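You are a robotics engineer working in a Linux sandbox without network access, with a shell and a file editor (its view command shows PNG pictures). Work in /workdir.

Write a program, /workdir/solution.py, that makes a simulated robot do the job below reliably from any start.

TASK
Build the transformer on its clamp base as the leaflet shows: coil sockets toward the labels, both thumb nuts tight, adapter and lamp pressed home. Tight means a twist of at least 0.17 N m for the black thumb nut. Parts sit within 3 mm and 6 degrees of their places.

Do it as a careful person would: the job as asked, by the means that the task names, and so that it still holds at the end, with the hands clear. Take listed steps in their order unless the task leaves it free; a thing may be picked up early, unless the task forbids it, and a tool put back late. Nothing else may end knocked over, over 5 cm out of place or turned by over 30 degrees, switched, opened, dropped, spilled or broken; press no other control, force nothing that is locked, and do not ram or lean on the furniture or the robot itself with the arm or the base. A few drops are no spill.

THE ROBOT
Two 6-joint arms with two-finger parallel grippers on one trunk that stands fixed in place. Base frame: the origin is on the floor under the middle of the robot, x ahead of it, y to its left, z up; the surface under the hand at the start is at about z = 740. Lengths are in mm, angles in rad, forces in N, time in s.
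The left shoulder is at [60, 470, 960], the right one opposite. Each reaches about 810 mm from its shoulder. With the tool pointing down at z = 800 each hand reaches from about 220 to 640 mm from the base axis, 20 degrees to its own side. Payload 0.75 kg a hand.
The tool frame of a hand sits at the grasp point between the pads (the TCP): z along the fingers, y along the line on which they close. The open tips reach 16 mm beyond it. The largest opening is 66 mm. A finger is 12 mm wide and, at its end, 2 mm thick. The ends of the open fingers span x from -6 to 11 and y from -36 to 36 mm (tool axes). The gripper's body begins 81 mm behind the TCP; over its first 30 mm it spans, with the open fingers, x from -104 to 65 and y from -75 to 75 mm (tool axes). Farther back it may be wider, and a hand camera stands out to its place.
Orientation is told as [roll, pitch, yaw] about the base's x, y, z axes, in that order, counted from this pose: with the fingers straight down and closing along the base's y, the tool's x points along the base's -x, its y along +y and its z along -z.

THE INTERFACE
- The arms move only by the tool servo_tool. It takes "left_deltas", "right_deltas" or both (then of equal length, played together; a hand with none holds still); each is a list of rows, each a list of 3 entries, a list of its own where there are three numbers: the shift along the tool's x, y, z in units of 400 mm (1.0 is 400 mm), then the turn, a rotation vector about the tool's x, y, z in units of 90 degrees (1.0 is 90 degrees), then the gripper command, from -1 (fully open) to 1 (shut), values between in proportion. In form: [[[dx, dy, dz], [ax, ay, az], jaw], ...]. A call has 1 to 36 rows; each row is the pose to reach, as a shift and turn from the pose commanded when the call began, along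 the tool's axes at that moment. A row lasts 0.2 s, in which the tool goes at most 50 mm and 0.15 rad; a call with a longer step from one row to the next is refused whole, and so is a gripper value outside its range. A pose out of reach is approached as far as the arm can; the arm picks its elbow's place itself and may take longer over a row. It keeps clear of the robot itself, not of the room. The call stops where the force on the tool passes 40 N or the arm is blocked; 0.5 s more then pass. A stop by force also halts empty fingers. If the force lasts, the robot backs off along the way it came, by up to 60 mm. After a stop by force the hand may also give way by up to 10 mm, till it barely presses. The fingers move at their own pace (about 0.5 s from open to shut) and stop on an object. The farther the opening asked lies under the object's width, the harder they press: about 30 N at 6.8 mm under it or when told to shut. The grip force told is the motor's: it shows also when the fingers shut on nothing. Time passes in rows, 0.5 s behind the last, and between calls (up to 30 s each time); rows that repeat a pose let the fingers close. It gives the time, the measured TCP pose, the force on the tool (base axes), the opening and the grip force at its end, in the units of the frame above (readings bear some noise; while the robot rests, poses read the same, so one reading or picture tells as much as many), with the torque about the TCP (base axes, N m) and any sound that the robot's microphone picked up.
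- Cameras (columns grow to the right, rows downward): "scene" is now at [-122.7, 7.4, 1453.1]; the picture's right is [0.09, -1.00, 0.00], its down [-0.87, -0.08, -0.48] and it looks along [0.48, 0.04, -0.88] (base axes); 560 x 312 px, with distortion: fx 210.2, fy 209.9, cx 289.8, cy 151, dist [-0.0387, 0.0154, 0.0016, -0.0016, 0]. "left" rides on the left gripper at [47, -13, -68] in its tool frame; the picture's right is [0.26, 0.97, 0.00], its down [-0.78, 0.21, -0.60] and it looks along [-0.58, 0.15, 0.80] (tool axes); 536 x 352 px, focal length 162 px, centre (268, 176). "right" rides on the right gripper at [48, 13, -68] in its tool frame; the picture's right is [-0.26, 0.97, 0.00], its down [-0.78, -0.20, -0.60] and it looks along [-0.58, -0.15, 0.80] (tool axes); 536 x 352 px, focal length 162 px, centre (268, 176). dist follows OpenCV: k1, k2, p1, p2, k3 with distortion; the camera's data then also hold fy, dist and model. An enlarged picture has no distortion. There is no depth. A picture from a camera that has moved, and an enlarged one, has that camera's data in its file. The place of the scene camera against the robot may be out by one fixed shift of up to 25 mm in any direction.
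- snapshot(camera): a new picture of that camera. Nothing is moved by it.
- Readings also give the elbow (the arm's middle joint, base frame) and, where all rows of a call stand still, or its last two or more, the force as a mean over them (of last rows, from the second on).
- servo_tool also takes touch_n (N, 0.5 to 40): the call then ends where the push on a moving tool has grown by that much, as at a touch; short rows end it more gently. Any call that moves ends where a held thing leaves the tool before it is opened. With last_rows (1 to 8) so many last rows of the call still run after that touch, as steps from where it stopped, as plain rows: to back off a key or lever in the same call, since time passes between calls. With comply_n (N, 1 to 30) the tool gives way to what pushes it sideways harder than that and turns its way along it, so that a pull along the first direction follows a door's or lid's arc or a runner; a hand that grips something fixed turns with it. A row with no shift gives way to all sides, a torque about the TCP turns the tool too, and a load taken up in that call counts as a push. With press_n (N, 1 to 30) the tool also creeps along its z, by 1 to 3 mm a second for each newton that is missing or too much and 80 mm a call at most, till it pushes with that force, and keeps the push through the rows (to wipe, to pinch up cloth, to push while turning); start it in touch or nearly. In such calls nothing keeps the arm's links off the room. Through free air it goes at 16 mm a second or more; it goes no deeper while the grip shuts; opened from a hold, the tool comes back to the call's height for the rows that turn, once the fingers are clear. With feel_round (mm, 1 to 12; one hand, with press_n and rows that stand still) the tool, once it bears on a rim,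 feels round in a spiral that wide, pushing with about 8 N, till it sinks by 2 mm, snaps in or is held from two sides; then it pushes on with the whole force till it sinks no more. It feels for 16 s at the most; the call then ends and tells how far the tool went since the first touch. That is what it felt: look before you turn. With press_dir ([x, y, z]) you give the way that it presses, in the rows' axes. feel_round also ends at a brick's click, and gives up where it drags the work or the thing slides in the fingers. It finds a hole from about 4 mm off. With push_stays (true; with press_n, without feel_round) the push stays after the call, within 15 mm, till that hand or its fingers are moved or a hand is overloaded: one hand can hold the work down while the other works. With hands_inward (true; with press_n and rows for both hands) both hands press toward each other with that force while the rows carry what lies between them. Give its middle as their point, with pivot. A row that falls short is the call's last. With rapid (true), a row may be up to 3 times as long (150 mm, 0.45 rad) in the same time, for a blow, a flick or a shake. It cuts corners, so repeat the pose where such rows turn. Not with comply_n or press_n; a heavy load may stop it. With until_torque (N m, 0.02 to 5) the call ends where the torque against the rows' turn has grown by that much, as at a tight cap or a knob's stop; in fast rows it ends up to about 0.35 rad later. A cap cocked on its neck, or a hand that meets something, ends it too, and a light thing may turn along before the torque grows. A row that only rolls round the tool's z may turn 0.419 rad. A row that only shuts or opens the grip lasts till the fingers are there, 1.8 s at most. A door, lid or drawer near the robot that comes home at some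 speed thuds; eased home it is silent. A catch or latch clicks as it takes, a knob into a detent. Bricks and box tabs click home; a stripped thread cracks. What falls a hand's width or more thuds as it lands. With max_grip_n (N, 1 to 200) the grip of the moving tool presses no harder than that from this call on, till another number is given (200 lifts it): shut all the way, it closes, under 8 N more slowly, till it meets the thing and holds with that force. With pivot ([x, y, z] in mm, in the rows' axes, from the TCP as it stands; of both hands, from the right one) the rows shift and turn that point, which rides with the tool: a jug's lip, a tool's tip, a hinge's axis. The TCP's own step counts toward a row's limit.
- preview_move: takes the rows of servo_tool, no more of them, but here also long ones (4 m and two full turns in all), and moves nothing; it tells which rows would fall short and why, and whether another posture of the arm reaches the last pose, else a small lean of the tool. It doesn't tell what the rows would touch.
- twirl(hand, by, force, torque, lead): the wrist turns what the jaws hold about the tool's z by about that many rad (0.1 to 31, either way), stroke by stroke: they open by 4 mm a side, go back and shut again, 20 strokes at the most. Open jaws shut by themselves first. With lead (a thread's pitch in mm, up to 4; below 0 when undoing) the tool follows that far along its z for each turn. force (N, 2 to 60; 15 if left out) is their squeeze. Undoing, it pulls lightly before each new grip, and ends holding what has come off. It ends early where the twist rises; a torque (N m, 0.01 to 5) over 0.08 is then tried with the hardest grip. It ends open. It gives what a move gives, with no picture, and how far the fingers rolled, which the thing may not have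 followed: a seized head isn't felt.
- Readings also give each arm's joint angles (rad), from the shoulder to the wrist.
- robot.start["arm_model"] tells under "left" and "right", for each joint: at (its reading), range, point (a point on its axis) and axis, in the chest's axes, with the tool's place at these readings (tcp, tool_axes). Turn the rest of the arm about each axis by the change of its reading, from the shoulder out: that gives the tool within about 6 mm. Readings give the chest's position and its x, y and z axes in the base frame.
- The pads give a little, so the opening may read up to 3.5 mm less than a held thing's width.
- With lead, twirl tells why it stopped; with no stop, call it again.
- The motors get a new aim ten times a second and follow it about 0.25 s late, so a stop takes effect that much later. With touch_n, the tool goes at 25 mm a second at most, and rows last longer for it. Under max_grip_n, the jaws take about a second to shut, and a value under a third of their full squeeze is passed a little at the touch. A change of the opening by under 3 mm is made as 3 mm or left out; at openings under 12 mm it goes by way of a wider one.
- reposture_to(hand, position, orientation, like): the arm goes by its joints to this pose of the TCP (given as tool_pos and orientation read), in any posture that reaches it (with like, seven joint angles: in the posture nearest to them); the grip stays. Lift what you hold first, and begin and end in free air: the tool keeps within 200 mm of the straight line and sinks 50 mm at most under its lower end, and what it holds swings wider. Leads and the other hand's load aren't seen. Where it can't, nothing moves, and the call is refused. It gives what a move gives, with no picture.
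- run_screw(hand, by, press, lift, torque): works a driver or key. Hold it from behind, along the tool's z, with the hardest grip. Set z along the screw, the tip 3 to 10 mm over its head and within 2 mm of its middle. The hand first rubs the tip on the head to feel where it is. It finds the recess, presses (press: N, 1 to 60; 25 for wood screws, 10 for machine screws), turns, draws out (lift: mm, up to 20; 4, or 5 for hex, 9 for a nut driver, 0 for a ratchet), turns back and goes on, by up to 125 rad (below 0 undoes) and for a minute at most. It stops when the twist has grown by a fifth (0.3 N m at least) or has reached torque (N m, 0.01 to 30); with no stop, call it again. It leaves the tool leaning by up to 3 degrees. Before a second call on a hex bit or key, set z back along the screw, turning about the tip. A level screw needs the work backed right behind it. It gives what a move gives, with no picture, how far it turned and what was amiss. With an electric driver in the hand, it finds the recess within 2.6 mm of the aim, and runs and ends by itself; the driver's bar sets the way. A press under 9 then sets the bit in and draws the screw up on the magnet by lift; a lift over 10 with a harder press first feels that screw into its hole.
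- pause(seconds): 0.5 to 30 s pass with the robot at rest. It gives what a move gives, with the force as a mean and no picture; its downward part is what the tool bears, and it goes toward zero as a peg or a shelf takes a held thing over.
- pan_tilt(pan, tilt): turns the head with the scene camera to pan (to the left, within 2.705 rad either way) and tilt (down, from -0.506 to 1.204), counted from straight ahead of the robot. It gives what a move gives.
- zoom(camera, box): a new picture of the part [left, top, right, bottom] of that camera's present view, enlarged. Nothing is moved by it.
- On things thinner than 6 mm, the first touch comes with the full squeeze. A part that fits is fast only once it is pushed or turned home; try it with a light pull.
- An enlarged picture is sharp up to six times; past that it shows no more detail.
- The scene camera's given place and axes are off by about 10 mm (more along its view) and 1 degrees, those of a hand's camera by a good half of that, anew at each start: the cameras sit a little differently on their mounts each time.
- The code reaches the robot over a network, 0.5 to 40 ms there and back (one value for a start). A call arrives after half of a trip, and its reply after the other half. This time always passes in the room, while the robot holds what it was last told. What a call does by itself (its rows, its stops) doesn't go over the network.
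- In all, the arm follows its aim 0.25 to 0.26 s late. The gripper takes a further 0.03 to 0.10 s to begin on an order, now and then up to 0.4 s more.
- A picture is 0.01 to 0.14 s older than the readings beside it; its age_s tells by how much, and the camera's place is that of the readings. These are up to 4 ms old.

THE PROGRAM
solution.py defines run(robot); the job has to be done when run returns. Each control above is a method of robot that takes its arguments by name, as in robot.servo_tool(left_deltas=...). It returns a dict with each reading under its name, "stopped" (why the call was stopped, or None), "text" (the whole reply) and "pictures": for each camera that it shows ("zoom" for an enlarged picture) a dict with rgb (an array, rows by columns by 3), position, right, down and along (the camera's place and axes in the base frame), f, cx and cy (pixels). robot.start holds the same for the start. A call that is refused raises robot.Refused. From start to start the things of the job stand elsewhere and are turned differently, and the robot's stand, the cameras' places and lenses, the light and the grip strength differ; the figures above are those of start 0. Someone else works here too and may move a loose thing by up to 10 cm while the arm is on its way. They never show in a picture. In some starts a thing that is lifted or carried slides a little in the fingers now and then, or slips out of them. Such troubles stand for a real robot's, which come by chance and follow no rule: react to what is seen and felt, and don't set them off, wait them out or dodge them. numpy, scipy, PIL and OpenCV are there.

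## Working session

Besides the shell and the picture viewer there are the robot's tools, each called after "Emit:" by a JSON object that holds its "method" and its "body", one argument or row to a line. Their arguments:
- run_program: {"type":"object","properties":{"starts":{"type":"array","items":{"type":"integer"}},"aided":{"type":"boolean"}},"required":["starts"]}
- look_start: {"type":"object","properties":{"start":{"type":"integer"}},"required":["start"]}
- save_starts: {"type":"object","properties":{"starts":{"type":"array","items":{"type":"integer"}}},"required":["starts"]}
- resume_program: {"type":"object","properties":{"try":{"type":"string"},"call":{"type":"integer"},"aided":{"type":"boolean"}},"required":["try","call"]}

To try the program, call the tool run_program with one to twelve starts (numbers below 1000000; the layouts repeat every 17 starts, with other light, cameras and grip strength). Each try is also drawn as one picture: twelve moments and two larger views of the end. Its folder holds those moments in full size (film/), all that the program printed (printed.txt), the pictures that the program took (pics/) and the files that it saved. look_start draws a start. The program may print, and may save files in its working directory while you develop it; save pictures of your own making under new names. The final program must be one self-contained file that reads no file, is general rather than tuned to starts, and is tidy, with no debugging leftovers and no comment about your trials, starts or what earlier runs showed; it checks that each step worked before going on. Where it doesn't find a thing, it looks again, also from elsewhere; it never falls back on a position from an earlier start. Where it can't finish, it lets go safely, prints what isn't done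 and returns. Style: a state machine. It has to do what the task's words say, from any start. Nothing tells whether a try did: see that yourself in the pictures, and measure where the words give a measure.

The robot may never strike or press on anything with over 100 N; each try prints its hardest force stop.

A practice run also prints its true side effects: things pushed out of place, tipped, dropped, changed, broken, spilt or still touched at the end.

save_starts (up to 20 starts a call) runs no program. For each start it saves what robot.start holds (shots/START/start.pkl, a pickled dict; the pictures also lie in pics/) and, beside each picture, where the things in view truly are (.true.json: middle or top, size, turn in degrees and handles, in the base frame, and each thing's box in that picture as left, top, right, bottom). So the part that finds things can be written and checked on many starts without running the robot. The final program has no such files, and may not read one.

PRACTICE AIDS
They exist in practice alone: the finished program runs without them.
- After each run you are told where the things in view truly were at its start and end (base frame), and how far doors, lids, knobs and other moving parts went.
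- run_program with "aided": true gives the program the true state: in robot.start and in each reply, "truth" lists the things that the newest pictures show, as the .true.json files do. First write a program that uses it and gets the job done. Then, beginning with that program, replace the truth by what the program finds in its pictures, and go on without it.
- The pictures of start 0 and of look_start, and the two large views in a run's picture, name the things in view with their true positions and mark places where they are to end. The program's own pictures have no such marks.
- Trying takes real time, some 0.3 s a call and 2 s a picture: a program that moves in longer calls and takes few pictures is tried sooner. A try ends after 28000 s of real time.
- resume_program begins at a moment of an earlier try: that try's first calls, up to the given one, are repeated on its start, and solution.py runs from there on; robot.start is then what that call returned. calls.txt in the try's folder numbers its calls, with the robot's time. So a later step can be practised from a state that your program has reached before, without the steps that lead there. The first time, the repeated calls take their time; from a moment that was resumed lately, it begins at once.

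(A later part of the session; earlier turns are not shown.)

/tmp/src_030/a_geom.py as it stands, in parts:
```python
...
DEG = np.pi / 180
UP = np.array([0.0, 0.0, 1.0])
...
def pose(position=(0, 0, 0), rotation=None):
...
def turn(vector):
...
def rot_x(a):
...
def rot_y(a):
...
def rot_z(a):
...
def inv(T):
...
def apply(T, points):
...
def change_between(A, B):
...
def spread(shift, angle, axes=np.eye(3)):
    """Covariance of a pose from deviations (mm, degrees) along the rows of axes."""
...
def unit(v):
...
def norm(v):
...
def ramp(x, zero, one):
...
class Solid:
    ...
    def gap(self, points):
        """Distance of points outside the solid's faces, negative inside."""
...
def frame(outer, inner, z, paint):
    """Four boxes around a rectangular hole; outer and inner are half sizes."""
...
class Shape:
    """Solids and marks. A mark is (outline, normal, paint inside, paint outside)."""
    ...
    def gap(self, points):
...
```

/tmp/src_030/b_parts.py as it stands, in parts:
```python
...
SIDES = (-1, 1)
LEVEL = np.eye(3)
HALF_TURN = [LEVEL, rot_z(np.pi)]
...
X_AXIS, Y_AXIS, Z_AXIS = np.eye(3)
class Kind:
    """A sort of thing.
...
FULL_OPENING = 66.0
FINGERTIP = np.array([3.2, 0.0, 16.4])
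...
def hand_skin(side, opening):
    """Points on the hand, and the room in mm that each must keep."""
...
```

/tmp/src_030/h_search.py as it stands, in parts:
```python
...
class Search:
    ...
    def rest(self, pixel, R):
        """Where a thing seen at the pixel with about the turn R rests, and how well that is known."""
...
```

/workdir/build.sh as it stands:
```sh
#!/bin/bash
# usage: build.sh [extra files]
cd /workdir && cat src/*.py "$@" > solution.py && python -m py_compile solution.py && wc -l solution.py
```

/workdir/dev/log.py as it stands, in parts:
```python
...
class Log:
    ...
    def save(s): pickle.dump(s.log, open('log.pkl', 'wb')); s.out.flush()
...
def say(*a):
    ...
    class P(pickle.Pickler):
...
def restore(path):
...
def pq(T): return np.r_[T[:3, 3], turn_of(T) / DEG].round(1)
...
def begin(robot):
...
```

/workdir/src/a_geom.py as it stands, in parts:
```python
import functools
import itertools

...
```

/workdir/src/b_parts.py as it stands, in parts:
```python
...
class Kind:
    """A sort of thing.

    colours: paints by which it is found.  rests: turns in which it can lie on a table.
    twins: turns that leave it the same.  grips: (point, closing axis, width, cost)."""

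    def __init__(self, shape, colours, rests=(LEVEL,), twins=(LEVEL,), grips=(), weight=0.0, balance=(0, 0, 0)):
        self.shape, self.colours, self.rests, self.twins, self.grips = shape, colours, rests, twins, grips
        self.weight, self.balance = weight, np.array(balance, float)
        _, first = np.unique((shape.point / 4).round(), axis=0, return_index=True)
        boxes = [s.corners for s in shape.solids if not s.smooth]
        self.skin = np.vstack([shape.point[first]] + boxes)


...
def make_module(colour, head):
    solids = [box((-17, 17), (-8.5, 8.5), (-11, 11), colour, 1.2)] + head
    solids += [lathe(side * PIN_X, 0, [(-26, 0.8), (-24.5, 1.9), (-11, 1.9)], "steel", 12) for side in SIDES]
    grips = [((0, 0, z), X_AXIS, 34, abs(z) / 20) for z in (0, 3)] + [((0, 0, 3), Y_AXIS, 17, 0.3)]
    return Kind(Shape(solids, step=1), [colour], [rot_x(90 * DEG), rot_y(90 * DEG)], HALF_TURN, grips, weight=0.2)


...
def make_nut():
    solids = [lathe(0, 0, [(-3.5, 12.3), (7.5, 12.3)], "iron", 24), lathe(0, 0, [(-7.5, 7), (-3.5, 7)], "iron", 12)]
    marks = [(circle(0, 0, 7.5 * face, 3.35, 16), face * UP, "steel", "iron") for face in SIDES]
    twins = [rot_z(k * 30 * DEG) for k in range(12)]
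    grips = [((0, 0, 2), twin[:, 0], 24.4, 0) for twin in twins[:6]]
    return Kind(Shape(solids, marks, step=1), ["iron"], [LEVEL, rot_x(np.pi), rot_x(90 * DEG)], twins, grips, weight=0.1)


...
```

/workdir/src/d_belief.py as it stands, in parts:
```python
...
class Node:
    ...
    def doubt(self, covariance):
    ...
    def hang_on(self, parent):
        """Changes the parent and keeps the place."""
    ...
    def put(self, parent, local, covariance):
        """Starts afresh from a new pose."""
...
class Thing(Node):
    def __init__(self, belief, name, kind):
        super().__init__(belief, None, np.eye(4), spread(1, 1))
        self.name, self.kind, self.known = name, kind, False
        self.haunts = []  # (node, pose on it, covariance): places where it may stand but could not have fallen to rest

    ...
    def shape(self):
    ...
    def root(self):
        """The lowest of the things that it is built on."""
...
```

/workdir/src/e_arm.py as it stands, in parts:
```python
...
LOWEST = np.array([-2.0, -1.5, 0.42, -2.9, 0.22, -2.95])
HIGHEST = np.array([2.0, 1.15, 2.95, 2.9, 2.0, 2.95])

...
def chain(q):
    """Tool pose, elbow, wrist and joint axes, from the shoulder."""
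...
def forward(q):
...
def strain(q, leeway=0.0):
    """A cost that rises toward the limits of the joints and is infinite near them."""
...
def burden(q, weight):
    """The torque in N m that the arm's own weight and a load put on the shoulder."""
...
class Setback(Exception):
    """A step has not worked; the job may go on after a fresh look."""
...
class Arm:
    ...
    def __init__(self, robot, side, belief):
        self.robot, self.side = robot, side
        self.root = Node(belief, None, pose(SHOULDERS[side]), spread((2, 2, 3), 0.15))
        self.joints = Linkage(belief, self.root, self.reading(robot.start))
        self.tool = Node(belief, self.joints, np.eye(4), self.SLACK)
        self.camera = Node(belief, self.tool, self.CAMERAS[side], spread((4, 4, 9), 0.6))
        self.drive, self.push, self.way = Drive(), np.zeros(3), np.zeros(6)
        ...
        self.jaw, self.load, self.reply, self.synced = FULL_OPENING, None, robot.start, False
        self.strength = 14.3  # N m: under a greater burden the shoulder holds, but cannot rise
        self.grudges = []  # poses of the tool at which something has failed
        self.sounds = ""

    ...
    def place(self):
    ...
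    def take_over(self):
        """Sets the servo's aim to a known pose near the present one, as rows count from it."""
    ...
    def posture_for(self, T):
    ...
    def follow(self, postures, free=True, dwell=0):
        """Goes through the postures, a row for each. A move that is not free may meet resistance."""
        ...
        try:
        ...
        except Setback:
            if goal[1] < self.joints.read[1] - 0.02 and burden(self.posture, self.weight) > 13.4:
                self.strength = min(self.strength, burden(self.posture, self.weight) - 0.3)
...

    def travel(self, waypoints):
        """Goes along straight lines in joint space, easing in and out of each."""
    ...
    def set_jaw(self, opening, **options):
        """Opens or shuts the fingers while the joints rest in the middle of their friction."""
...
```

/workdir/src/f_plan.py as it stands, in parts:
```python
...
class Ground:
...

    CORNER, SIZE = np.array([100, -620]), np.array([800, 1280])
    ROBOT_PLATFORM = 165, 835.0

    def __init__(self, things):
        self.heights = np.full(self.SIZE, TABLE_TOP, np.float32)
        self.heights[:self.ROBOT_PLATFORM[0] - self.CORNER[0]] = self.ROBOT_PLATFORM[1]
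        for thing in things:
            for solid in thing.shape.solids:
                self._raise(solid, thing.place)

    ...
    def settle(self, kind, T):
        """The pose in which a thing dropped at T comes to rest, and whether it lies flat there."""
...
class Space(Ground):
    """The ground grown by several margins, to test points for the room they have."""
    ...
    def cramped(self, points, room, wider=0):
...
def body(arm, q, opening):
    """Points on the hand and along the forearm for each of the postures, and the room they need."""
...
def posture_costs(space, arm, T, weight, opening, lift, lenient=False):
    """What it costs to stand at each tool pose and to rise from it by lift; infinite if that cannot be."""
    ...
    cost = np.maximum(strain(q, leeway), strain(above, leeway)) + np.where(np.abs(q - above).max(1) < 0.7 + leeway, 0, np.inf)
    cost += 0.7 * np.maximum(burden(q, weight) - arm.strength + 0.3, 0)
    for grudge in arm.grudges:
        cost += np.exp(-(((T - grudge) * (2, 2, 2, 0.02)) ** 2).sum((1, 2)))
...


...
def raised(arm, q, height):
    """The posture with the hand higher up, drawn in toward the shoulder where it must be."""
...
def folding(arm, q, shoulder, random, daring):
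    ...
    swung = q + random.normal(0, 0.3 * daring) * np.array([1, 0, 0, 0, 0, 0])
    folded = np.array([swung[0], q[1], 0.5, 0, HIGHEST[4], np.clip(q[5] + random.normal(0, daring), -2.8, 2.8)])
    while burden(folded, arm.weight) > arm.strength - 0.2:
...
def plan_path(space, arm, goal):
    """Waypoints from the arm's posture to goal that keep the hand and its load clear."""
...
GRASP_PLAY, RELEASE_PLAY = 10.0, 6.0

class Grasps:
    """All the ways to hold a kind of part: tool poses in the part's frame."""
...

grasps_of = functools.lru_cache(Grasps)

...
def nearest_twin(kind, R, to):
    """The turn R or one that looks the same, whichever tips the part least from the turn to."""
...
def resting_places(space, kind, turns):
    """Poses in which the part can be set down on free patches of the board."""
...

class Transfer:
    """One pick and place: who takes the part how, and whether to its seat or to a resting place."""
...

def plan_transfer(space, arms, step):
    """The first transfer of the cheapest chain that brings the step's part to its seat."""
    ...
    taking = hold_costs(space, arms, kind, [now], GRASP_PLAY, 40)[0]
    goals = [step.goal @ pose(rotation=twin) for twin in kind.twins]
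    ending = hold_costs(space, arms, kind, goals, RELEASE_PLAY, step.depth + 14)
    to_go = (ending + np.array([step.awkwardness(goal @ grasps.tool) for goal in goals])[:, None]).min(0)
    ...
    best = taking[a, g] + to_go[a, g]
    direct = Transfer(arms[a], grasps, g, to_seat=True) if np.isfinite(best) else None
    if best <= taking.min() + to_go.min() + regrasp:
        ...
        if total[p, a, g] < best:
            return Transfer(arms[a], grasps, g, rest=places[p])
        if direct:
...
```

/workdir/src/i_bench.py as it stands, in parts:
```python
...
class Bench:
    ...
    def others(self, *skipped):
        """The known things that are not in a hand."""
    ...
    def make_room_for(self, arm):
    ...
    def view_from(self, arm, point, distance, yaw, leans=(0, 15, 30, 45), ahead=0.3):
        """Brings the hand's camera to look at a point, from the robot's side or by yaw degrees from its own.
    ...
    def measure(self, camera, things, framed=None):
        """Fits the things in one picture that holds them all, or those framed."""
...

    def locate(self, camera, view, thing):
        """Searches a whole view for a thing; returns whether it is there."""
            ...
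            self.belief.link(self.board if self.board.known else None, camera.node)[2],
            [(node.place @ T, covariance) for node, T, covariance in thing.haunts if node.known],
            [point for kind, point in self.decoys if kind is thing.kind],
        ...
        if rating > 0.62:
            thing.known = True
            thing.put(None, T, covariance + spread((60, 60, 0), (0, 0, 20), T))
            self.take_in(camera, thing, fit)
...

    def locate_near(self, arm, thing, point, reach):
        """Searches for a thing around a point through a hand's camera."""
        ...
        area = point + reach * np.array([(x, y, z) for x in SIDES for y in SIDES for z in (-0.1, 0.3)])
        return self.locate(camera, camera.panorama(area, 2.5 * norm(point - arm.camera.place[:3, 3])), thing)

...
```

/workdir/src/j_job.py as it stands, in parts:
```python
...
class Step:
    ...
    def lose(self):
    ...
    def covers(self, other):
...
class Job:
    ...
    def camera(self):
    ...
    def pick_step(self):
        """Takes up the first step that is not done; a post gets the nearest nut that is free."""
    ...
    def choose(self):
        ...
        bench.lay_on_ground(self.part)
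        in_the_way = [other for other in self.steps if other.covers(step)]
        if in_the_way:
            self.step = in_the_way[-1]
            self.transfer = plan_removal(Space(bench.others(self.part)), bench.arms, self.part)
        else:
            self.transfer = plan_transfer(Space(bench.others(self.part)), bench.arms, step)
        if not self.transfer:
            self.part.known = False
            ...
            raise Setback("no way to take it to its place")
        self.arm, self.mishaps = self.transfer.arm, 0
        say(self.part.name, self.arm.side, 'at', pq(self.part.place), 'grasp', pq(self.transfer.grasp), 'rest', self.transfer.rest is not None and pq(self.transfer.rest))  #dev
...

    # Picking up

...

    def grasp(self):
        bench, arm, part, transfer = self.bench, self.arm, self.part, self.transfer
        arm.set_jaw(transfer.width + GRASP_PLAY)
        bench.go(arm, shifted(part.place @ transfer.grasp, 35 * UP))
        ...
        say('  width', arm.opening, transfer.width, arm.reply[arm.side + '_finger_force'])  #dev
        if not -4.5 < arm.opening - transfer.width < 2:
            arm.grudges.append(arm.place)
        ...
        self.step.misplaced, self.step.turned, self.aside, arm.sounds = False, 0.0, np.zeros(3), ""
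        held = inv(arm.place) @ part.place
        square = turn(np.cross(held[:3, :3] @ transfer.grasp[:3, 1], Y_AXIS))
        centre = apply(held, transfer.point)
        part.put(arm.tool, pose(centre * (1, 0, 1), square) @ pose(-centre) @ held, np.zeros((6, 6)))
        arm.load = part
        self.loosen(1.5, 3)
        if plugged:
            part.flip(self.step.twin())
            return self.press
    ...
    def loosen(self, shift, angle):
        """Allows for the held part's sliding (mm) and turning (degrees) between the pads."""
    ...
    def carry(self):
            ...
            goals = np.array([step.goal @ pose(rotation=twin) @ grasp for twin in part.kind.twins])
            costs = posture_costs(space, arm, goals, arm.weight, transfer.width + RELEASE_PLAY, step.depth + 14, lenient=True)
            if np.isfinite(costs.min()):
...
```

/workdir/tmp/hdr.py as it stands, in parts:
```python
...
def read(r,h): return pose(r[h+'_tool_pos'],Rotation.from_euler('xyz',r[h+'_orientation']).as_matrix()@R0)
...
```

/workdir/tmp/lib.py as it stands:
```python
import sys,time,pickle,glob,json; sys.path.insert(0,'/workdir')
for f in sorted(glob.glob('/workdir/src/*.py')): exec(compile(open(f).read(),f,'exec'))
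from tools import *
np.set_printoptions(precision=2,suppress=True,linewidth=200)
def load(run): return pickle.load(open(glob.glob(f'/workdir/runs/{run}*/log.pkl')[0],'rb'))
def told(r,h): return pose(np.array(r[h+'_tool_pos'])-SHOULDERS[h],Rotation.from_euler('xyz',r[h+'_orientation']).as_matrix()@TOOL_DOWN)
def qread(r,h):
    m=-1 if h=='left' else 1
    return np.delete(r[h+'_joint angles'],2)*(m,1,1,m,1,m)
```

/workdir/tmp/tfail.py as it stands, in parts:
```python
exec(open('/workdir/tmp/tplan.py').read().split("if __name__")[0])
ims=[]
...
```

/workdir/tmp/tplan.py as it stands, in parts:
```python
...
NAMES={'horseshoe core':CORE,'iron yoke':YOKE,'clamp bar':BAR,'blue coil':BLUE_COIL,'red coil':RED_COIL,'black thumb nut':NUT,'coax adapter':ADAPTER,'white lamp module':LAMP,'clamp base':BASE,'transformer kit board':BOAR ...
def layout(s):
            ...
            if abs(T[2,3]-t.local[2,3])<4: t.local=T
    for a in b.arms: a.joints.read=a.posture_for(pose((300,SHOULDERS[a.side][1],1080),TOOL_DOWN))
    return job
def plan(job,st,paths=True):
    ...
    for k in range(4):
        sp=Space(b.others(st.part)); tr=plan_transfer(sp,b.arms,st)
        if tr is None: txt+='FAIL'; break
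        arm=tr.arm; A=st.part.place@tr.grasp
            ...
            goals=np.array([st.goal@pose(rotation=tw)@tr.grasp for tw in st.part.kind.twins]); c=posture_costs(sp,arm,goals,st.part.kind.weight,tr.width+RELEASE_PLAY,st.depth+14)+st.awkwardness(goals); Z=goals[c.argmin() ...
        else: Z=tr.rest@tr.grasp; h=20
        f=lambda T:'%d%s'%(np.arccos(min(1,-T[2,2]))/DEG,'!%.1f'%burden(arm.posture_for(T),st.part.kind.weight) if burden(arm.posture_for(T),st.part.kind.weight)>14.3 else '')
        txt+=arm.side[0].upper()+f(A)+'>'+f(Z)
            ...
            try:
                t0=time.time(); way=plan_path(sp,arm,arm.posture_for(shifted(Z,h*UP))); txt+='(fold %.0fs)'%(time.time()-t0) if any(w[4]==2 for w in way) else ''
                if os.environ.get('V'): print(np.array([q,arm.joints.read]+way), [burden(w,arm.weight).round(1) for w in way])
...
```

```bash
cd /workdir && cat > tmp/ed.py <<'E'
def sub(f, a, b, n=1):
    f='/workdir/src/'+f if '/' not in f else f
    s=open(f).read(); assert s.count(a)>=1, (f,a); assert n!=1 or s.count(a)==1, (f,a,s.count(a)); open(f,'w').write(s.replace(a,b))
def between(f, a, b, new):
    f='/workdir/src/'+f if '/' not in f else f
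    s=open(f).read(); i=s.index(a); j=s.index(b,i) if b else len(s); open(f,'w').write(s[:i]+new+s[j:])
A,B,C,D,E,F,G,H,I,J='a_geom.py b_parts.py c_vision.py d_belief.py e_arm.py f_plan.py g_eyes.py h_search.py i_bench.py j_job.py'.split()
E
python - <<'EOF'
exec(open('/workdir/tmp/ed.py').read())
sub(E,'HIGHEST = np.array([2.0, 1.15,','HIGHEST = np.array([2.0, 1.19,')
sub(B,'''    twins: turns that leave it the same.  grips: (point, closing axis, width, cost)."""

    def __init__(self, shape, colours, rests=(LEVEL,), twins=(LEVEL,), grips=(), weight=0.0, balance=(0, 0, 0)):
        self.shape, self.colours, self.rests, self.twins, self.grips = shape, colours, rests, twins, grips
        self.weight, self.balance = weight, np.array(balance, float)
''','''    twins: turns that leave it the same.  grips: (point, closing axis, width, cost).
    poor_grips: those that serve only to move it."""

    def __init__(self, shape, colours, rests=(LEVEL,), twins=(LEVEL,), grips=(), poor_grips=(), weight=0.0,
                 balance=(0, 0, 0)):
        self.shape, self.colours, self.rests, self.twins = shape, colours, rests, twins
        self.grips, self.poor_grips, self.weight, self.balance = grips, poor_grips, weight, np.array(balance, float)
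''')
sub(B,'''    return Kind(Shape(solids, step=1), [colour], [rot_x(90 * DEG), rot_y(90 * DEG)], HALF_TURN, grips, weight=0.2)
''','''    by_the_pins = [((0, 0, -19), X_AXIS, 22.8, 1.0)]
    return Kind(Shape(solids, step=1), [colour], [rot_x(90 * DEG), rot_y(90 * DEG)], HALF_TURN, grips, by_the_pins, weight=0.2)
''')
sub(B,'''    return Kind(Shape(solids, marks, step=1), ["iron"], [LEVEL, rot_x(np.pi), rot_x(90 * DEG)], twins, grips, weight=0.1)
''','''    by_the_faces = [((0, 0, 0), Z_AXIS, 15, 0.5)]
    return Kind(Shape(solids, marks, step=1), ["iron"], [LEVEL, rot_x(np.pi), rot_x(90 * DEG)], twins, grips, by_the_faces, weight=0.1)
''')
sub(F,'''    ROBOT_PLATFORM = 165, 835.0
''','''    ROBOT_PLATFORM = 165, 835.0  # up to this x, so high
    NEIGHBOURS = 540, 900.0  # from this y on, so high
''')
sub(F,'''        self.heights[:self.ROBOT_PLATFORM[0] - self.CORNER[0]] = self.ROBOT_PLATFORM[1]
''','''        self.heights[:self.ROBOT_PLATFORM[0] - self.CORNER[0]] = self.ROBOT_PLATFORM[1]
        self.heights[:, self.NEIGHBOURS[0] - self.CORNER[1]:] = self.NEIGHBOURS[1]
''')
between(F,'class Grasps:','grasps_of = ','''def hand_fits(kind, tool, opening, up):
    """Whether the hand can come down to the pose tool, in a part's frame, without meeting the part."""
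    skin, room = hand_skin("left", opening)
    rise = unit(up - (up @ tool[:3, 1]) * tool[:3, 1])
    points = np.vstack([apply(tool, skin) + height * rise for height in (0, 15, 35)])
    near = np.linalg.norm(points - kind.shape.middle, axis=1) < kind.shape.radius + 6
    return (kind.shape.gap(points[near]) > np.tile(np.where(room > 3, 5, -0.1), 3)[near]).all()


def insecurity(kind, tools, points, up):
    """A cost for grasps that lean, close up and down, or let the part's weight turn it between the pads."""
    axis = tools[:, :3, 1]
    twist = (np.cross(kind.balance - points, up) * axis).sum(1) * kind.weight
    return 0.7 * (1 + tools[:, :3, 2] @ up) + 4 * (axis @ up) ** 2 + (twist / 70) ** 2


class Grasps:
    """All the proper ways to hold a kind of part: tool poses in the part's frame."""

    def __init__(self, kind):
        rows = []
        for point, axis, width, cost in kind.grips:
            first = unit(np.cross(axis, UP if abs(axis[2]) < 0.5 else X_AXIS))
            for angle, side, depth in itertools.product(np.arange(48) * 7.5 * DEG, SIDES, (6.5, 3.0)):
                z, y = turn(angle * axis) @ first, side * axis
                R = np.c_[np.cross(y, z), y, z]
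                rows.append((pose(point + R @ (depth * UP - FINGERTIP), R), point, width, cost + (6.5 - depth) / 7))
        self.kind, self._usable = kind, {}
        self.tool, self.point, self.width, self.cost = map(np.array, zip(*rows))

    def usable(self, up):
        """The grasps that can be taken from above while the part's direction up is up, and their costs."""
        key = tuple(np.round(up, 2) + 0.0)
        if key not in self._usable:
            index = np.flatnonzero((np.abs(self.tool[:, :3, 1] @ up) < 0.5) & (self.tool[:, :3, 2] @ up < -0.2))
            index = np.array([i for i in index if hand_fits(self.kind, self.tool[i], self.width[i], up)], int)
            self._usable[key] = index, self.cost[index] + insecurity(self.kind, self.tool[index], self.point[index], up)
        return self._usable[key]

    def transfer(self, arm, i, rest=None):
        return Transfer(arm, self.tool[i], self.point[i], self.tool[i, :3, 1], self.width[i], self.width[i],
                        self.width[i] + GRASP_PLAY, to_seat=rest is None, rest=rest)


''')
between(F,'class Transfer:','def plan_transfer','''@dataclasses.dataclass
class Transfer:
    """One pick and place: who takes the part how, and whether to its seat or to a resting place.

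    The fingers close on the part's point along its axis. It is width wide if they meet it squarely,
    and span wide as they come; they come with the opening."""

    arm: Arm
    grasp: np.ndarray
    point: np.ndarray
    axis: np.ndarray
    width: float
    span: float
    opening: float
    to_seat: bool = False
    rest: np.ndarray = None


def cheapest(costs):
    return np.unravel_index(costs.argmin(), costs.shape)


@functools.lru_cache
def surface(kind):
    ends = zip(kind.shape.corners.min(0), kind.shape.corners.max(0))
    grid = np.stack(np.meshgrid(*(np.linspace(a, b, int((b - a) / 2) + 1) for a, b in ends)), -1).reshape(-1, 3)
    return grid[np.abs(kind.shape.gap(grid) + 0.7) < 1.2]


def pinched(kind, tool, width):
    """From where to where along the tool's y a part lies between the fingers, if both get a hold on it."""
    x, y, z = (apply(inv(tool), surface(kind)) - FINGERTIP).T
    between = (z < 0) & (np.abs(x) < 5 - 0.36 * z) & (np.abs(y) < 0.7 * width + 4)
    y, z = y[between], z[between]
    if len(y) and np.ptp(y) > width - 2 and max(z[y < y.min() + 2].min(), z[y > y.max() - 2].min()) < -4:
        return y.min(), y.max()
    return np.nan, np.nan


def plan_removal(space, arms, part, count=8000):
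    """A transfer that only takes the part elsewhere, if need be by a skew or shallow grasp."""
    kind, up, random = part.kind, part.place[2, :3], np.random.default_rng(0)
    grips = [*kind.grips, *kind.poor_grips]
    picks = random.choice([i for i, grip in enumerate(grips) if abs(grip[1] @ up) < 0.85], count)
    point, axis, width, cost = (np.array(column, float)[picks] for column in zip(*grips))
    axis, depth = axis * random.choice(SIDES, (count, 1)), random.uniform(-2, 7, count)
    y = unit(axis + random.normal(size=(count, 3)) * random.choice((0, 0.2, 0.3, 0.4), (count, 1)))
    x = unit(np.cross(y, random.normal(-up, 0.8, (count, 3))))
    z, skew = np.cross(x, y), np.arccos(np.minimum((y * axis).sum(1), 1))
    tools = np.tile(np.eye(4), (count, 1, 1))
    tools[:, :3] = np.stack([x, y, z, point - FINGERTIP[0] * x + (depth - FINGERTIP[2])[:, None] * z], -1)
    cost += (skew / (20 * DEG)) ** 2 + (7 - depth) / 7 + insecurity(kind, tools, point, up)
    options = []
    for arm in arms:
        index = np.flatnonzero((skew < 36 * DEG) & (z @ up < -0.3) & np.isfinite(strain(arm.posture_for(part.place @ tools))))
        low, high = np.reshape([pinched(kind, tools[i], width[i]) for i in index], (-1, 2)).T
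        centred = tools[index]
        centred[:, :3, 3] += y[index] * (low + high)[:, None] / 2
        openings = 2 * np.ceil((high - low + RELEASE_PLAY) / 2)
        for opening in set(openings[openings <= FULL_OPENING]):
            some = np.flatnonzero(openings == opening)
            totals = cost[index[some]] + posture_costs(space, arm, part.place @ centred[some], kind.weight, opening, 40)
            options += [(total, Transfer(arm, centred[k], point[i], axis[i], width[i], max(high[k] - low[k], width[i]), opening))
                        for total, k, i in zip(totals, some, index[some]) if np.isfinite(total)]
    options.sort(key=lambda option: option[0])
    return next((option for _, option in options if hand_fits(kind, option.grasp, option.opening, up)), None)


''')
sub(F,'direct = Transfer(arms[a], grasps, g, to_seat=True) if','direct = grasps.transfer(arms[a], g) if')
sub(F,'return Transfer(arms[a], grasps, g, rest=places[p])','return grasps.transfer(arms[a], g, places[p])')
sub(F,'''    goals = [step.goal @ pose(rotation=twin) for twin in kind.twins]
    ending''','''    if np.isinf(taking.min()):
        return None
    goals = [step.goal @ pose(rotation=twin) for twin in kind.twins]
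    ending''')
sub(A,'import functools\n','import dataclasses\nimport functools\n')

between(J,'        in_the_way = [other','        self.arm, self.mishaps','''        in_the_way = [other for other in self.steps if other.covers(step)]
        self.step = in_the_way[-1] if in_the_way else step
        space = Space(bench.others(self.part))
        self.transfer = not in_the_way and plan_transfer(space, bench.arms, step) or plan_removal(space, bench.arms, self.part)
        if not self.transfer:
            return self.inspect
''')
between(J,'    # Picking up','    def grasp(self)','''    def inspect(self):
        """Takes a close look at a part that seems to lie where no hand can take it."""
        bench, point = self.bench, self.part.middle
        self.step.lose()
        for arm in sorted(bench.arms, key=lambda arm: norm(arm.root.place[:3, 3] - point)):
            if bench.view_from(arm, point, 200, (30, 75, -10)[self.step.tries % 3]):
                return self.find_nearby(arm, [])
        self.part.known = False
        raise Setback("it is out of reach")

    def find_nearby(self, arm, favourites):
        bench, part, point = self.bench, self.part, self.part.middle
        if not bench.locate_near(arm, part, point, part.shape.radius + 40, favourites):
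            bench.decoys.append((part.kind, point))
            raise Setback("it is not where it was")
        return self.choose

    # Picking up

    def approach(self):
        """Hovers over the part and makes sure that it lies as planned."""
        bench, arm, part = self.bench, self.arm, self.part
        bench.make_room_for(arm)
        space, planned = Space(bench.others()), part.place
        at_part = arm.posture_for(planned @ self.transfer.grasp)
        for height in (55, 75, 100, 130, 165):
            hover = raised(arm, at_part, height)
            points, room = body(arm, hover[None], FULL_OPENING)
            if not space.cramped(points, room + 6).any():
                break
        arm.travel(plan_path(space, arm, hover))
        arm.set_jaw(FULL_OPENING)
        part.doubt(spread((2, 2, 0.3), (1, 1, 3), planned))
        seen = bench.measure(self.camera, [part])[0] or 0
        if seen < (0.42 if part.seen_closely else 0.65):
            self.step.lose()
            return self.find_nearby(arm, [(part.place, spread(1, 2))] if seen else [])
        moved = change_between(planned, part.place)
        return self.grasp if norm(moved[:3]) < 3 and norm(moved[3:]) < 5 * DEG else self.choose

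''')
sub(J,'arm.set_jaw(transfer.width + GRASP_PLAY)','arm.set_jaw(transfer.opening)')
sub(J,'if not -4.5 < arm.opening - transfer.width < 2:','if not transfer.width - 4.5 < arm.opening < transfer.span + 2:')
between(J,'        held = inv(arm.place) @ part.place','        if plugged:','''        held = inv(arm.place) @ part.place
        skew = np.cross(held[:3, :3] @ transfer.axis, Y_AXIS)
        squared = ramp(arm.opening + 1.5, transfer.span, transfer.width) if transfer.span > transfer.width + 2 else 1
        centre = apply(held, transfer.point)
        part.put(arm.tool, pose(centre * (1, 0, 1), turn(squared * skew)) @ pose(-centre) @ held, spread(0, norm(skew) / DEG / 3))
        arm.load, part.seen_closely = part, True
        self.loosen(1.5, 3)
''')
sub(J,'transfer.width + RELEASE_PLAY','transfer.span + RELEASE_PLAY',3)
sub(D,'self.name, self.kind, self.known = name, kind, False','self.name, self.kind, self.known, self.seen_closely = name, kind, False, False')
sub(I,'def locate(self, camera, view, thing):','def locate(self, camera, view, thing, favourites=()):')
sub(I,'[(node.place @ T, covariance) for node, T, covariance in thing.haunts if node.known],','[*favourites, *((node.place @ T, covariance) for node, T, covariance in thing.haunts if node.known)],')
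sub(I,'            thing.known = True\n','            thing.known, thing.seen_closely = True, camera is not self.head\n')
sub(I,'def locate_near(self, arm, thing, point, reach):','def locate_near(self, arm, thing, point, reach, favourites=()):')
sub(I,'arm.camera.place[:3, 3])), thing)','arm.camera.place[:3, 3])), thing, favourites)')
f='/workdir/tmp/tplan.py'
sub(f,"tr=plan_transfer(sp,b.arms,st)\n","tr=plan_transfer(sp,b.arms,st) or plan_removal(sp,b.arms,st.part)\n")
sub(f,"        else: Z=tr.rest@tr.grasp; h=20\n","""        else:
            if tr.rest is None:
                txt+='[skew %.0f w%.0f/%.0f]'%(np.arccos(min(1,tr.axis@tr.grasp[:3,1]))/DEG,tr.width,tr.span); now=st.part.place[:3,:3]
                places=resting_places(sp,st.part.kind,[nearest_twin(st.part.kind,R,now) for R in st.part.kind.rests]); c=posture_costs(sp,arm,np.array(places)@tr.grasp,st.part.kind.weight,tr.span+RELEASE_PLAY,30,lenient=True)
                if np.isinf(c.min()): txt+='NOREST'; break
                tr.rest=places[(c-np.array(places)[:,2,:3]@now[2]).argmin()]
            Z=tr.rest@tr.grasp; h=20
""")
sub(f,"    for a in b.arms: a.joints","""    if not os.environ.get('FOUND'):
      tt=json.load(open(f'/workdir/shots/{s}/pics/000_scene.true.json'))['things']
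      for t in tt:
        if t['name'] in('coax adapter','white lamp module','clamp bar'):
            th=next(x for x in b.things if x.kind is NAMES[t['name']]); R=rot_z(t['yaw']*DEG)@(rot_x(90*DEG) if t['tilt']>45 else LEVEL)
            if norm(th.middle-t['centre'])>4: th.local=pose(t['centre']-R@th.shape.middle,R); th.local=G.settle(th.kind,th.local)[0] if t['tilt']>45 else th.local
    for a in b.arms: a.joints""")
EOF
(python tmp/tplan.py 9 1 3 5 6 7 > tmp/o1.txt 2>&1 &) ; python tmp/tplan.py 9 8 10 12 14 4 > tmp/o2.txt 2>&1; sleep 8; cat tmp/o1.txt tmp/o2.txt
```

```text
1 5 s core:L38>37!15.4  coil:R52>52!14.4  coil:R35>30  yoke:[skew 10 w20/24]L36!14.9>36(fold 0s) L37>37  bar:L30>29  nut:R45>45  nut:R14>15  adap:R37>52  lamp:R30>60 
3 7 s core:[skew 13 w20/28]R33!17.4>32(NOPATH) R14>75!15.4  coil:R22>22  coil:R30>30  yoke:L22>22!14.7  bar:L30>29  nut:R22>67  nut:R0>0  adap:R45>45  lamp:R7>7 R52>37 
5 7 s core:L7>7  coil:L45>44  coil:R29>30  yoke:L14>15  bar:L0>0  nut:R22>22 L0>0  nut:R15>15  adap:R7>7 L52>37  lamp:[skew 0 w23/34]R8>8 R52>37 
6 5 s core:L29>30  coil:R7>7 L0>0  coil:R29>30  yoke:L0>0  bar:L0>0  nut:R45>45  nut:R14>15  adap:[skew 0 w23/23]R12>12 L29>60  lamp:[skew 12 w23/23]R26>26 R52>37 
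7 6 s core:L30>30  coil:R7>7 L0>0  coil:R29>30  yoke:L0>0  bar:[skew 16 w22/26]L20>20 L0>0  nut:R28>45  nut:R52>37  adap:R7>7 L52>37  lamp:R7>7 R52>37 
8 12 s core:L22>22  coil:R0>0 L7>7  coil:R27>30  yoke:L30>7  bar:L0>0  nut:R29>30 L0>0  nut:R15>15  adap:R7>7 L52>37  lamp:[skew 19 w34/39]L39>45 L7>7 L52>37 
10 5 s core:L30!15.2>30(fold 0s)  coil:R7>7 L7>7  coil:L53>52  yoke:L0>0  bar:L7>7  nut:L22>22  nut:R30>30  adap:R8>0 L59>30  lamp:[skew 15 w34/38]NOREST
12 7 s core:L13>15  coil:R7>7 L0>0  coil:R29>30  yoke:L2>0  bar:L0>0  nut:R44>45  nut:R15>15  adap:[skew 0 w34/34]R28>27 R7>7 L52>37  lamp:[skew 0 w34/34]R24>24 R52>37 
14 3 s core:L37>37!15.6  coil:R22>22  coil:R8>0  yoke:[skew 18 w20/27]L40!14.7>40(fold 0s) L37>37  bar:L29>29  nut:L7>7  nut:R0>0  adap:R26>52  lamp:R29>45 
4 10 s core:L14!16.8>14(NOPATH) L45>45  coil:R7>7 L0>0  coil:R27>30  yoke:L1>0  bar:L0>0  nut:R44>45  nut:R15>15  adap:R10>7 L52>37  lamp:R22>22 R52>37 
```

```bash
cd /workdir && python - <<'E'
exec(open('/workdir/tmp/lib2.py').read())
skin,room=hand_skin('left',20)
for q2 in (0.9,1.0,1.08,1.16):
  for q5 in (2.0,2.15):
   o=''
   for S in (14.1,14.6):
    q=np.array([0,q2,.5,0,q5,0])
    while burden(q,5.8)>S: q[2]+=.01
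    T=forward(q); o+=f' | S{S} q3 {q[2]:.2f} tcp r{T[0,3]:.0f} z{T[2,3]+960:.0f} wrist z{chain(q)[2][2]+960:.0f} low '
    for q6 in (0,1.57,3.1):
        q[5]=q6; o+='%.0f '%(apply(forward(q),skin)[:,2].min()+960)
   print(q2,q5,o)
E
V=1 python tmp/tplan.py 1 3 4 10 15
```

```text
0.9 2.0  | S14.1 q3 0.96 tcp r428 z864 wrist z1014 low 850 844 846  | S14.6 q3 0.82 tcp r460 z888 wrist z1055 low 873 868 869 
0.9 2.15  | S14.1 q3 0.89 tcp r422 z895 wrist z1034 low 881 875 877  | S14.6 q3 0.70 tcp r458 z927 wrist z1091 low 912 907 908 
1.0 2.0  | S14.1 q3 0.96 tcp r417 z821 wrist z958 low 804 802 804  | S14.6 q3 0.84 tcp r446 z839 wrist z992 low 825 819 821 
1.0 2.15  | S14.1 q3 0.90 tcp r411 z852 wrist z975 low 821 833 835  | S14.6 q3 0.76 tcp r441 z872 wrist z1015 low 859 852 854 
1.08 2.0  | S14.1 q3 0.94 tcp r409 z791 wrist z918 low 765 771 774  | S14.6 q3 0.82 tcp r439 z807 wrist z951 low 793 787 789 
1.08 2.15  | S14.1 q3 0.89 tcp r404 z820 wrist z932 low 779 800 804  | S14.6 q3 0.76 tcp r432 z837 wrist z969 low 815 817 819 
1.16 2.0  | S14.1 q3 0.90 tcp r405 z763 wrist z884 low 731 743 746  | S14.6 q3 0.79 tcp r433 z776 wrist z914 low 760 756 758 
1.16 2.15  | S14.1 q3 0.86 tcp r398 z791 wrist z895 low 743 766 774  | S14.6 q3 0.73 tcp r428 z806 wrist z931 low 777 787 789 
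[[ 0.83  0.7   1.55 -0.2   1.09 -0.63]
 [ 0.83  0.63  1.54 -0.19  1.17 -0.65]
 [ 0.83  0.59  1.53 -0.19  1.22 -0.66]
 [ 0.83  0.48  1.46 -0.18  1.4  -0.7 ]
 [ 1.2   0.67  1.31 -1.47  1.13  1.91]
 [ 1.2   0.83  1.35 -1.56  1.12  2.13]
 [ 1.2   0.95  1.32 -1.6   1.12  2.23]] [np.float64(12.6), np.float64(12.4), np.float64(15.0), np.float64(15.2), np.float64(15.3)]
3 3 s core:[skew 13 w20/28]R33!17.4>32(NOPATH) R14>75!15.4 
[[-1.22  0.72  1.77  1.12  0.88 -2.25]
 [-1.22  0.63  1.78  1.07  0.92 -2.16]
 [-1.22  0.57  1.78  1.03  0.94 -2.1 ]
 [-1.22  0.42  1.74  0.94  1.04 -1.92]
 [-1.    0.57  1.74  1.15  0.72  1.27]] [np.float64(12.3), np.float64(12.0), np.float64(13.1)]
4 4 s core:L14!16.8>14(NOPATH) L45>45 
[[-0.37  0.75  1.4   0.36  0.52  2.53]
 [-0.38  0.75  1.23  0.29  0.8   2.61]
 [-0.38  0.75  1.02  0.24  1.1   2.67]
 [-0.38  0.75  0.71  0.21  1.42  2.75]
 [-0.4   0.75  0.71  0.21  1.42  2.75]
 [-0.4   0.75  0.86  0.    2.    2.8 ]
 [-0.4   0.34  1.26  0.    2.    2.8 ]
 [-0.77  0.34  1.37  0.41  1.07  2.24]
 [-0.77  0.43  1.55  0.49  0.84  2.1 ]
 [-0.77  0.51  1.61  0.57  0.71  1.99]] [np.float64(15.7), np.float64(15.7), np.float64(15.7), np.float64(14.1), np.float64(11.2), np.float64(13.0), np.float64(13.2), np.float64(13.4)]
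10 0 s core:L30!15.2>30(fold 0s) 
[[-0.29  0.98  1.   -0.    1.16 -1.82]
 [-0.29  0.98  0.88 -0.    1.35 -1.82]
 [-0.29  0.98  0.79 -0.    1.46 -1.82]
 [-0.29  0.98  0.56 -0.    1.72 -1.82]
 [-0.52  0.98  0.56 -0.    1.72 -1.82]
 [-0.52  0.98  0.98  0.    2.   -1.82]
 [-0.52  0.67  1.28  0.    2.   -1.82]
 [-0.9   0.67  1.4   0.    1.07  0.5 ]
 [-0.9   0.72  1.41  0.    1.02  0.5 ]] [np.float64(15.9), np.float64(16.0), np.float64(16.0), np.float64(14.0), np.float64(12.4), np.float64(13.8), np.float64(13.9)]
[[-1.25  0.82  1.53  1.02  0.97 -2.12]
 [-1.25  0.74  1.54  0.98  1.   -2.05]
 [-1.25  0.69  1.55  0.95  1.03 -2.  ]
 [-1.    0.57  1.74  1.15  0.71  1.27]] [np.float64(13.5), np.float64(13.1)]
15 2 s core:L0!15.7>0(fold 0s) L45>45 
```

```bash
cd /workdir && cat > dev/exp.py <<'E'
def run(robot):
    rb = begin(robot)
    try:
        job = restore(glob.glob('/workdir/runs/030_start2/ck_0051*')[0]); arm = job.arm
        for a in job.bench.arms: a.strength, a.sounds = 99, ''
        job.bench.rise(arm, 150)
        for q6 in (2.8, 1.57, 0, -1.57):
            q = np.array([-0.15, 0.5, 1.0, 0, 2.15, q6]); arm.travel([q]); say('reach', q6, arm.posture, arm.reply['text'][:150].replace('\n', ' '))
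        for q2, q3 in ((0.9, 0.7), (1.05, 0.88), (1.05, 0.8), (1.05, 0.72), (1.05, 0.64), (1.05, 0.55), (1.05, 0.72), (1.05, 0.8), (1.05, 0.88)):
            q[[1, 2]] = q2, q3; arm.strength = 99
            try:
                if not arm.synced: arm.take_over()
                arm.travel([q]); a = arm.joints.read.copy()
                arm.follow([q - (0, d, 0, 0, 0, 0) for d in (0.015, 0.03, 0.045, 0.06)], free=False, dwell=2)
                say('try', q2, q3, burden(a, 5.8).round(2), 'rose', (a[1] - arm.joints.read[1]).round(3), 'F', arm.reply['left_ft_force'], arm.opening)
            except Setback as e:
                say('try', q2, q3, burden(arm.joints.read, 5.8).round(2), arm.joints.read, e)
                if 'left the tool' in str(e): break
    except Exception:
        say('CRASH', traceback.format_exc()); raise
    finally:
        rb.save()
E
./build.sh dev/log.py dev/exp.py
```

```text
2576 solution.py
```

Emit:
{"method": "resume_program", "body": {
  "try": "030_start2",
  "call": 51,
  "aided": true
}}

```text
start 2: the program ran to its end; ended at 124 s after 23 calls; force stops 0; side effects: tf core is still touched; picture: runs/032_start2/film.png
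truly, at the start (base frame, mm): horseshoe core middle [500.0, 215.0, 784.0], turned -90.0 degrees; iron yoke middle [323.0, 224.0, 750.0], turned -76.0 degrees; clamp bar middle [572.0, 215.0, 764.0], turned -90.0 degrees; blue coil middle [469.0, -227.0, 771.0], turned 136.0 degrees; red coil middle [635.0, -190.0, 768.0], turned 180.0 degrees; black thumb nut middle [353.0, -153.0, 756.0], turned 128.0 degrees; black thumb nut middle [384.0, -262.0, 756.0], turned -161.0 degrees; coax adapter middle [575.0, -241.0, 779.0], turned -90.0 degrees; white lamp module middle [647.0, -281.0, 748.0], turned -111.0 degrees; clamp base middle [495.0, 20.0, 813.0], turned -90.0 degrees; transformer kit board middle [485.0, 20.0, 754.0], turned -90.0 degrees
truly, at the end (base frame, mm): horseshoe core middle [421.0, 413.0, 865.0], turned 172.0 degrees; iron yoke middle [323.0, 224.0, 750.0], turned -76.0 degrees; clamp bar middle [572.0, 215.0, 764.0], turned -90.0 degrees; blue coil middle [469.0, -227.0, 771.0], turned 136.0 degrees; red coil middle [635.0, -190.0, 768.0], turned 180.0 degrees; black thumb nut middle [353.0, -153.0, 756.0], turned 128.0 degrees; black thumb nut middle [384.0, -262.0, 756.0], turned -161.0 degrees; coax adapter middle [575.0, -241.0, 779.0], turned -90.0 degrees; white lamp module middle [647.0, -281.0, 748.0], turned -111.0 degrees; orange resistor module middle [578.0, 548.0, 767.0], turned -90.0 degrees; link module middle [629.0, 548.0, 767.0], turned -90.0 degrees; brown resistor module middle [579.0, 593.0, 767.0], turned -90.0 degrees; link module middle [630.0, 593.0, 767.0], turned -90.0 degrees; transistor module middle [680.0, 548.0, 767.0], turned -90.0 degrees; transistor module middle [579.0, 638.0, 767.0], turned -90.0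 degrees; orange resistor module middle [681.0, 593.0, 767.0], turned -90.0 degrees
```

```bash
cd /workdir && cut -c1-200 runs/032_start2/trace.txt
```

```text
[53 83s] reach 2.8 [-0.15  0.5   1.    0.    2.15  2.8 ] clock: 83.0 left_tool_pos: [449.3, 403.4, 1042.1] left_orientation: [-0.192, -0.477, -2.871] left_ft_force: [-18.2, 1.7, -11.5] left_wrist_torq
[54 86s] reach 1.57 [-0.15  0.51  0.99 -0.    2.16  1.57] clock: 86.3 left_tool_pos: [449.8, 403.3, 1041.9] left_orientation: [-0.518, 0.002, -1.689] left_ft_force: [3.5, -1.2, -2.0] left_wrist_torque
[55 90s] reach 0 [-0.15  0.5   1.    0.    2.15  0.01] clock: 90.3 left_tool_pos: [448.6, 403.6, 1042.5] left_orientation: [-0.001, 0.515, -0.131] left_ft_force: [10.0, -0.2, -6.2] left_wrist_torque: 
[56 94s] reach -1.57 [-0.15  0.5   1.    0.    2.15 -1.57] clock: 94.2 left_tool_pos: [448.8, 403.8, 1043.0] left_orientation: [0.511, -0.002, 1.445] left_ft_force: [12.8, -1.9, -4.4] left_wrist_torqu
[58 98s] try 0.9 0.7 14.53 rose 0.056 F [8.6, -2.3, -10.1] 19.8
[60 102s] try 1.05 0.88 14.09 rose 0.054 F [1.0, -0.7, -11.8] 19.8
[62 105s] try 1.05 0.8 14.39 rose 0.068 F [26.9, -4.3, -7.8] 19.8
[64 108s] try 1.05 0.72 14.65 rose 0.061 F [21.9, -3.6, -7.8] 19.8
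[66 111s] try 1.05 0.64 14.89 rose 0.056 F [5.4, -0.7, -10.8] 19.8
[68 114s] try 1.05 0.55 15.11 rose 0.052 F [2.1, -0.5, -11.6] 19.8
[70 117s] try 1.05 0.72 14.66 rose 0.055 F [11.5, -2.4, -11.8] 19.8
[72 121s] try 1.05 0.8 14.4 rose 0.058 F [16.1, -2.7, -9.4] 19.8
[74 124s] try 1.05 0.88 14.09 rose 0.056 F [14.6, -2.3, -11.1] 19.8
```

```bash
cd /workdir && python - <<'EOF'
exec(open('/workdir/tmp/ed.py').read())
sub(E,'self.strength = 14.3','self.strength = 14.6')
sub(E,'burden(self.posture, self.weight) > 13.4','burden(self.posture, self.weight) > 13.8')
sub(F,'NEIGHBOURS = 540, 900.0','NEIGHBOURS = 525, 830.0')
sub(F,'0.5, 0, HIGHEST[4], np.clip','0.5, 0, 2.15, np.clip')
sub(F,'''    cost += 0.7 * np.maximum(burden(q, weight) - arm.strength + 0.3, 0)
''','''    overload = np.maximum(burden(q, weight) - arm.strength + 0.5, 0)
    cost += 0.7 * overload + np.where(overload > 0.5, np.where(q[:, 1] > 1.1 + leeway, np.inf, 3 * ramp(q[:, 1], 0.9, 1.1)), 0)
''')
sub('/workdir/tmp/tplan.py','w[4]==2 for','w[4]==2.15 for')
sub('/workdir/tmp/tplan.py','>14.3 else','>14.6 else')
sub('/workdir/tmp/tplan.py',"'!%.1f'%burden(arm.posture_for(T),st.part.kind.weight)","'!%.1f/%.2f'%(burden(arm.posture_for(T),st.part.kind.weight),arm.posture_for(T)[1])")
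sub('/workdir/tmp/tplan.py',"if np.isinf(c.min()): txt+='NOREST'; break","if np.isinf(c.min()): txt+='NOREST'+str(pq(A))+str(pq(st.part.place)); break")
EOF
python tmp/tplan.py 1 1 3 4 10 14 15 16;  python tmp/tplan.py 9 10
```

```text
1 1 s core:L38>37!15.4/0.78 
3 1 s core:[skew 19 w20/29]R40!17.2/1.05>39(fold 0s) R14>75 
4 2 s core:L37!16.4/1.07>37(fold 0s) L29>60 
10 0 s core:L30!15.2/0.75>30(fold 0s) 
14 0 s core:L30>30!15.9/0.85 
15 2 s core:L15!15.4/0.87>14(fold 0s) L22>67 
16 0 s core:L38>37!15.3/0.78 
10 6 s core:L30!15.2/0.75>30(fold 0s)  coil:R7>7 L7>7  coil:L53>52  yoke:L0>0  bar:L7>7  nut:L22>22  nut:R29>30  adap:R8>0 L59>30  lamp:[skew 15 w34/38]NOREST[ 628.8 -104.7  761.2 -133.5  -66.4  -41.8][634.5 -92.8 753.7  85.9  -2.9 -28. ]
```

```bash
cd /workdir && python - <<'E'
exec(open('/workdir/tmp/tplan.py').read().split("if __name__")[0])
job=layout(10); b=job.bench
for k in range(8):
    job.pick_step(); st=job.step; st.part.local=st.goal; st.done=True; st.part.known=True; st.part.hang_on(st.holder)
job.pick_step(); st=job.step; p=st.part; sp=Space(b.others(p)); tr=plan_removal(sp,b.arms,p); arm=tr.arm
now=p.place[:3,:3]; print(now, tr.grasp, tr.axis, tr.point)
turns=[nearest_twin(p.kind,R,now) for R in p.kind.rests]; print(turns[0])
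places=np.array(resting_places(sp,p.kind,turns)); T=places@tr.grasp
print(len(places),np.isfinite(strain(arm.posture_for(T),.08)).sum())
sk,room=hand_skin('right',44); P=apply(T[0],sk); print([(r,P[room==r,2].min().round(1)) for r in (1,3,6)], T[0])
E
```

```text
[[ 0.9   0.28 -0.33]
 [-0.34 -0.01 -0.94]
 [-0.26  0.96  0.09]] [[ 0.09  0.97  0.24 -3.05]
 [ 0.74  0.09 -0.67  5.69]
 [-0.67  0.24 -0.71 13.69]
 [ 0.    0.    0.    1.  ]] [1. 0. 0.] [0. 0. 3.]
[[ 1.  0.  0.]
 [ 0.  0. -1.]
 [ 0.  1.  0.]]
489 160
[(1, np.float64(748.8)), (3, np.float64(756.2)), (6, np.float64(741.4))] [[  0.09   0.97   0.24 396.95]
 [  0.67  -0.24   0.71 -12.35]
 [  0.74   0.09  -0.67 763.19]
 [  0.     0.     0.     1.  ]]
```

```bash
cd /workdir && ./build.sh dev/log.py dev/main.py && rm -rf /tmp/src_033 && cp -r src /tmp/src_033 && df -h /workdir | tail -1 && du -sh runs && (nohup sh -c 'for i in $(seq 200); do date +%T; free -m | sed -n 2p; top -b -n1 | sed -n "3p;8,10p"; sleep 30; done' > tmp/top.txt 2>&1 &)
```

```text
2588 solution.py
/dev/vda        252G  3.9G   78G   5% /
2.4G	runs
```

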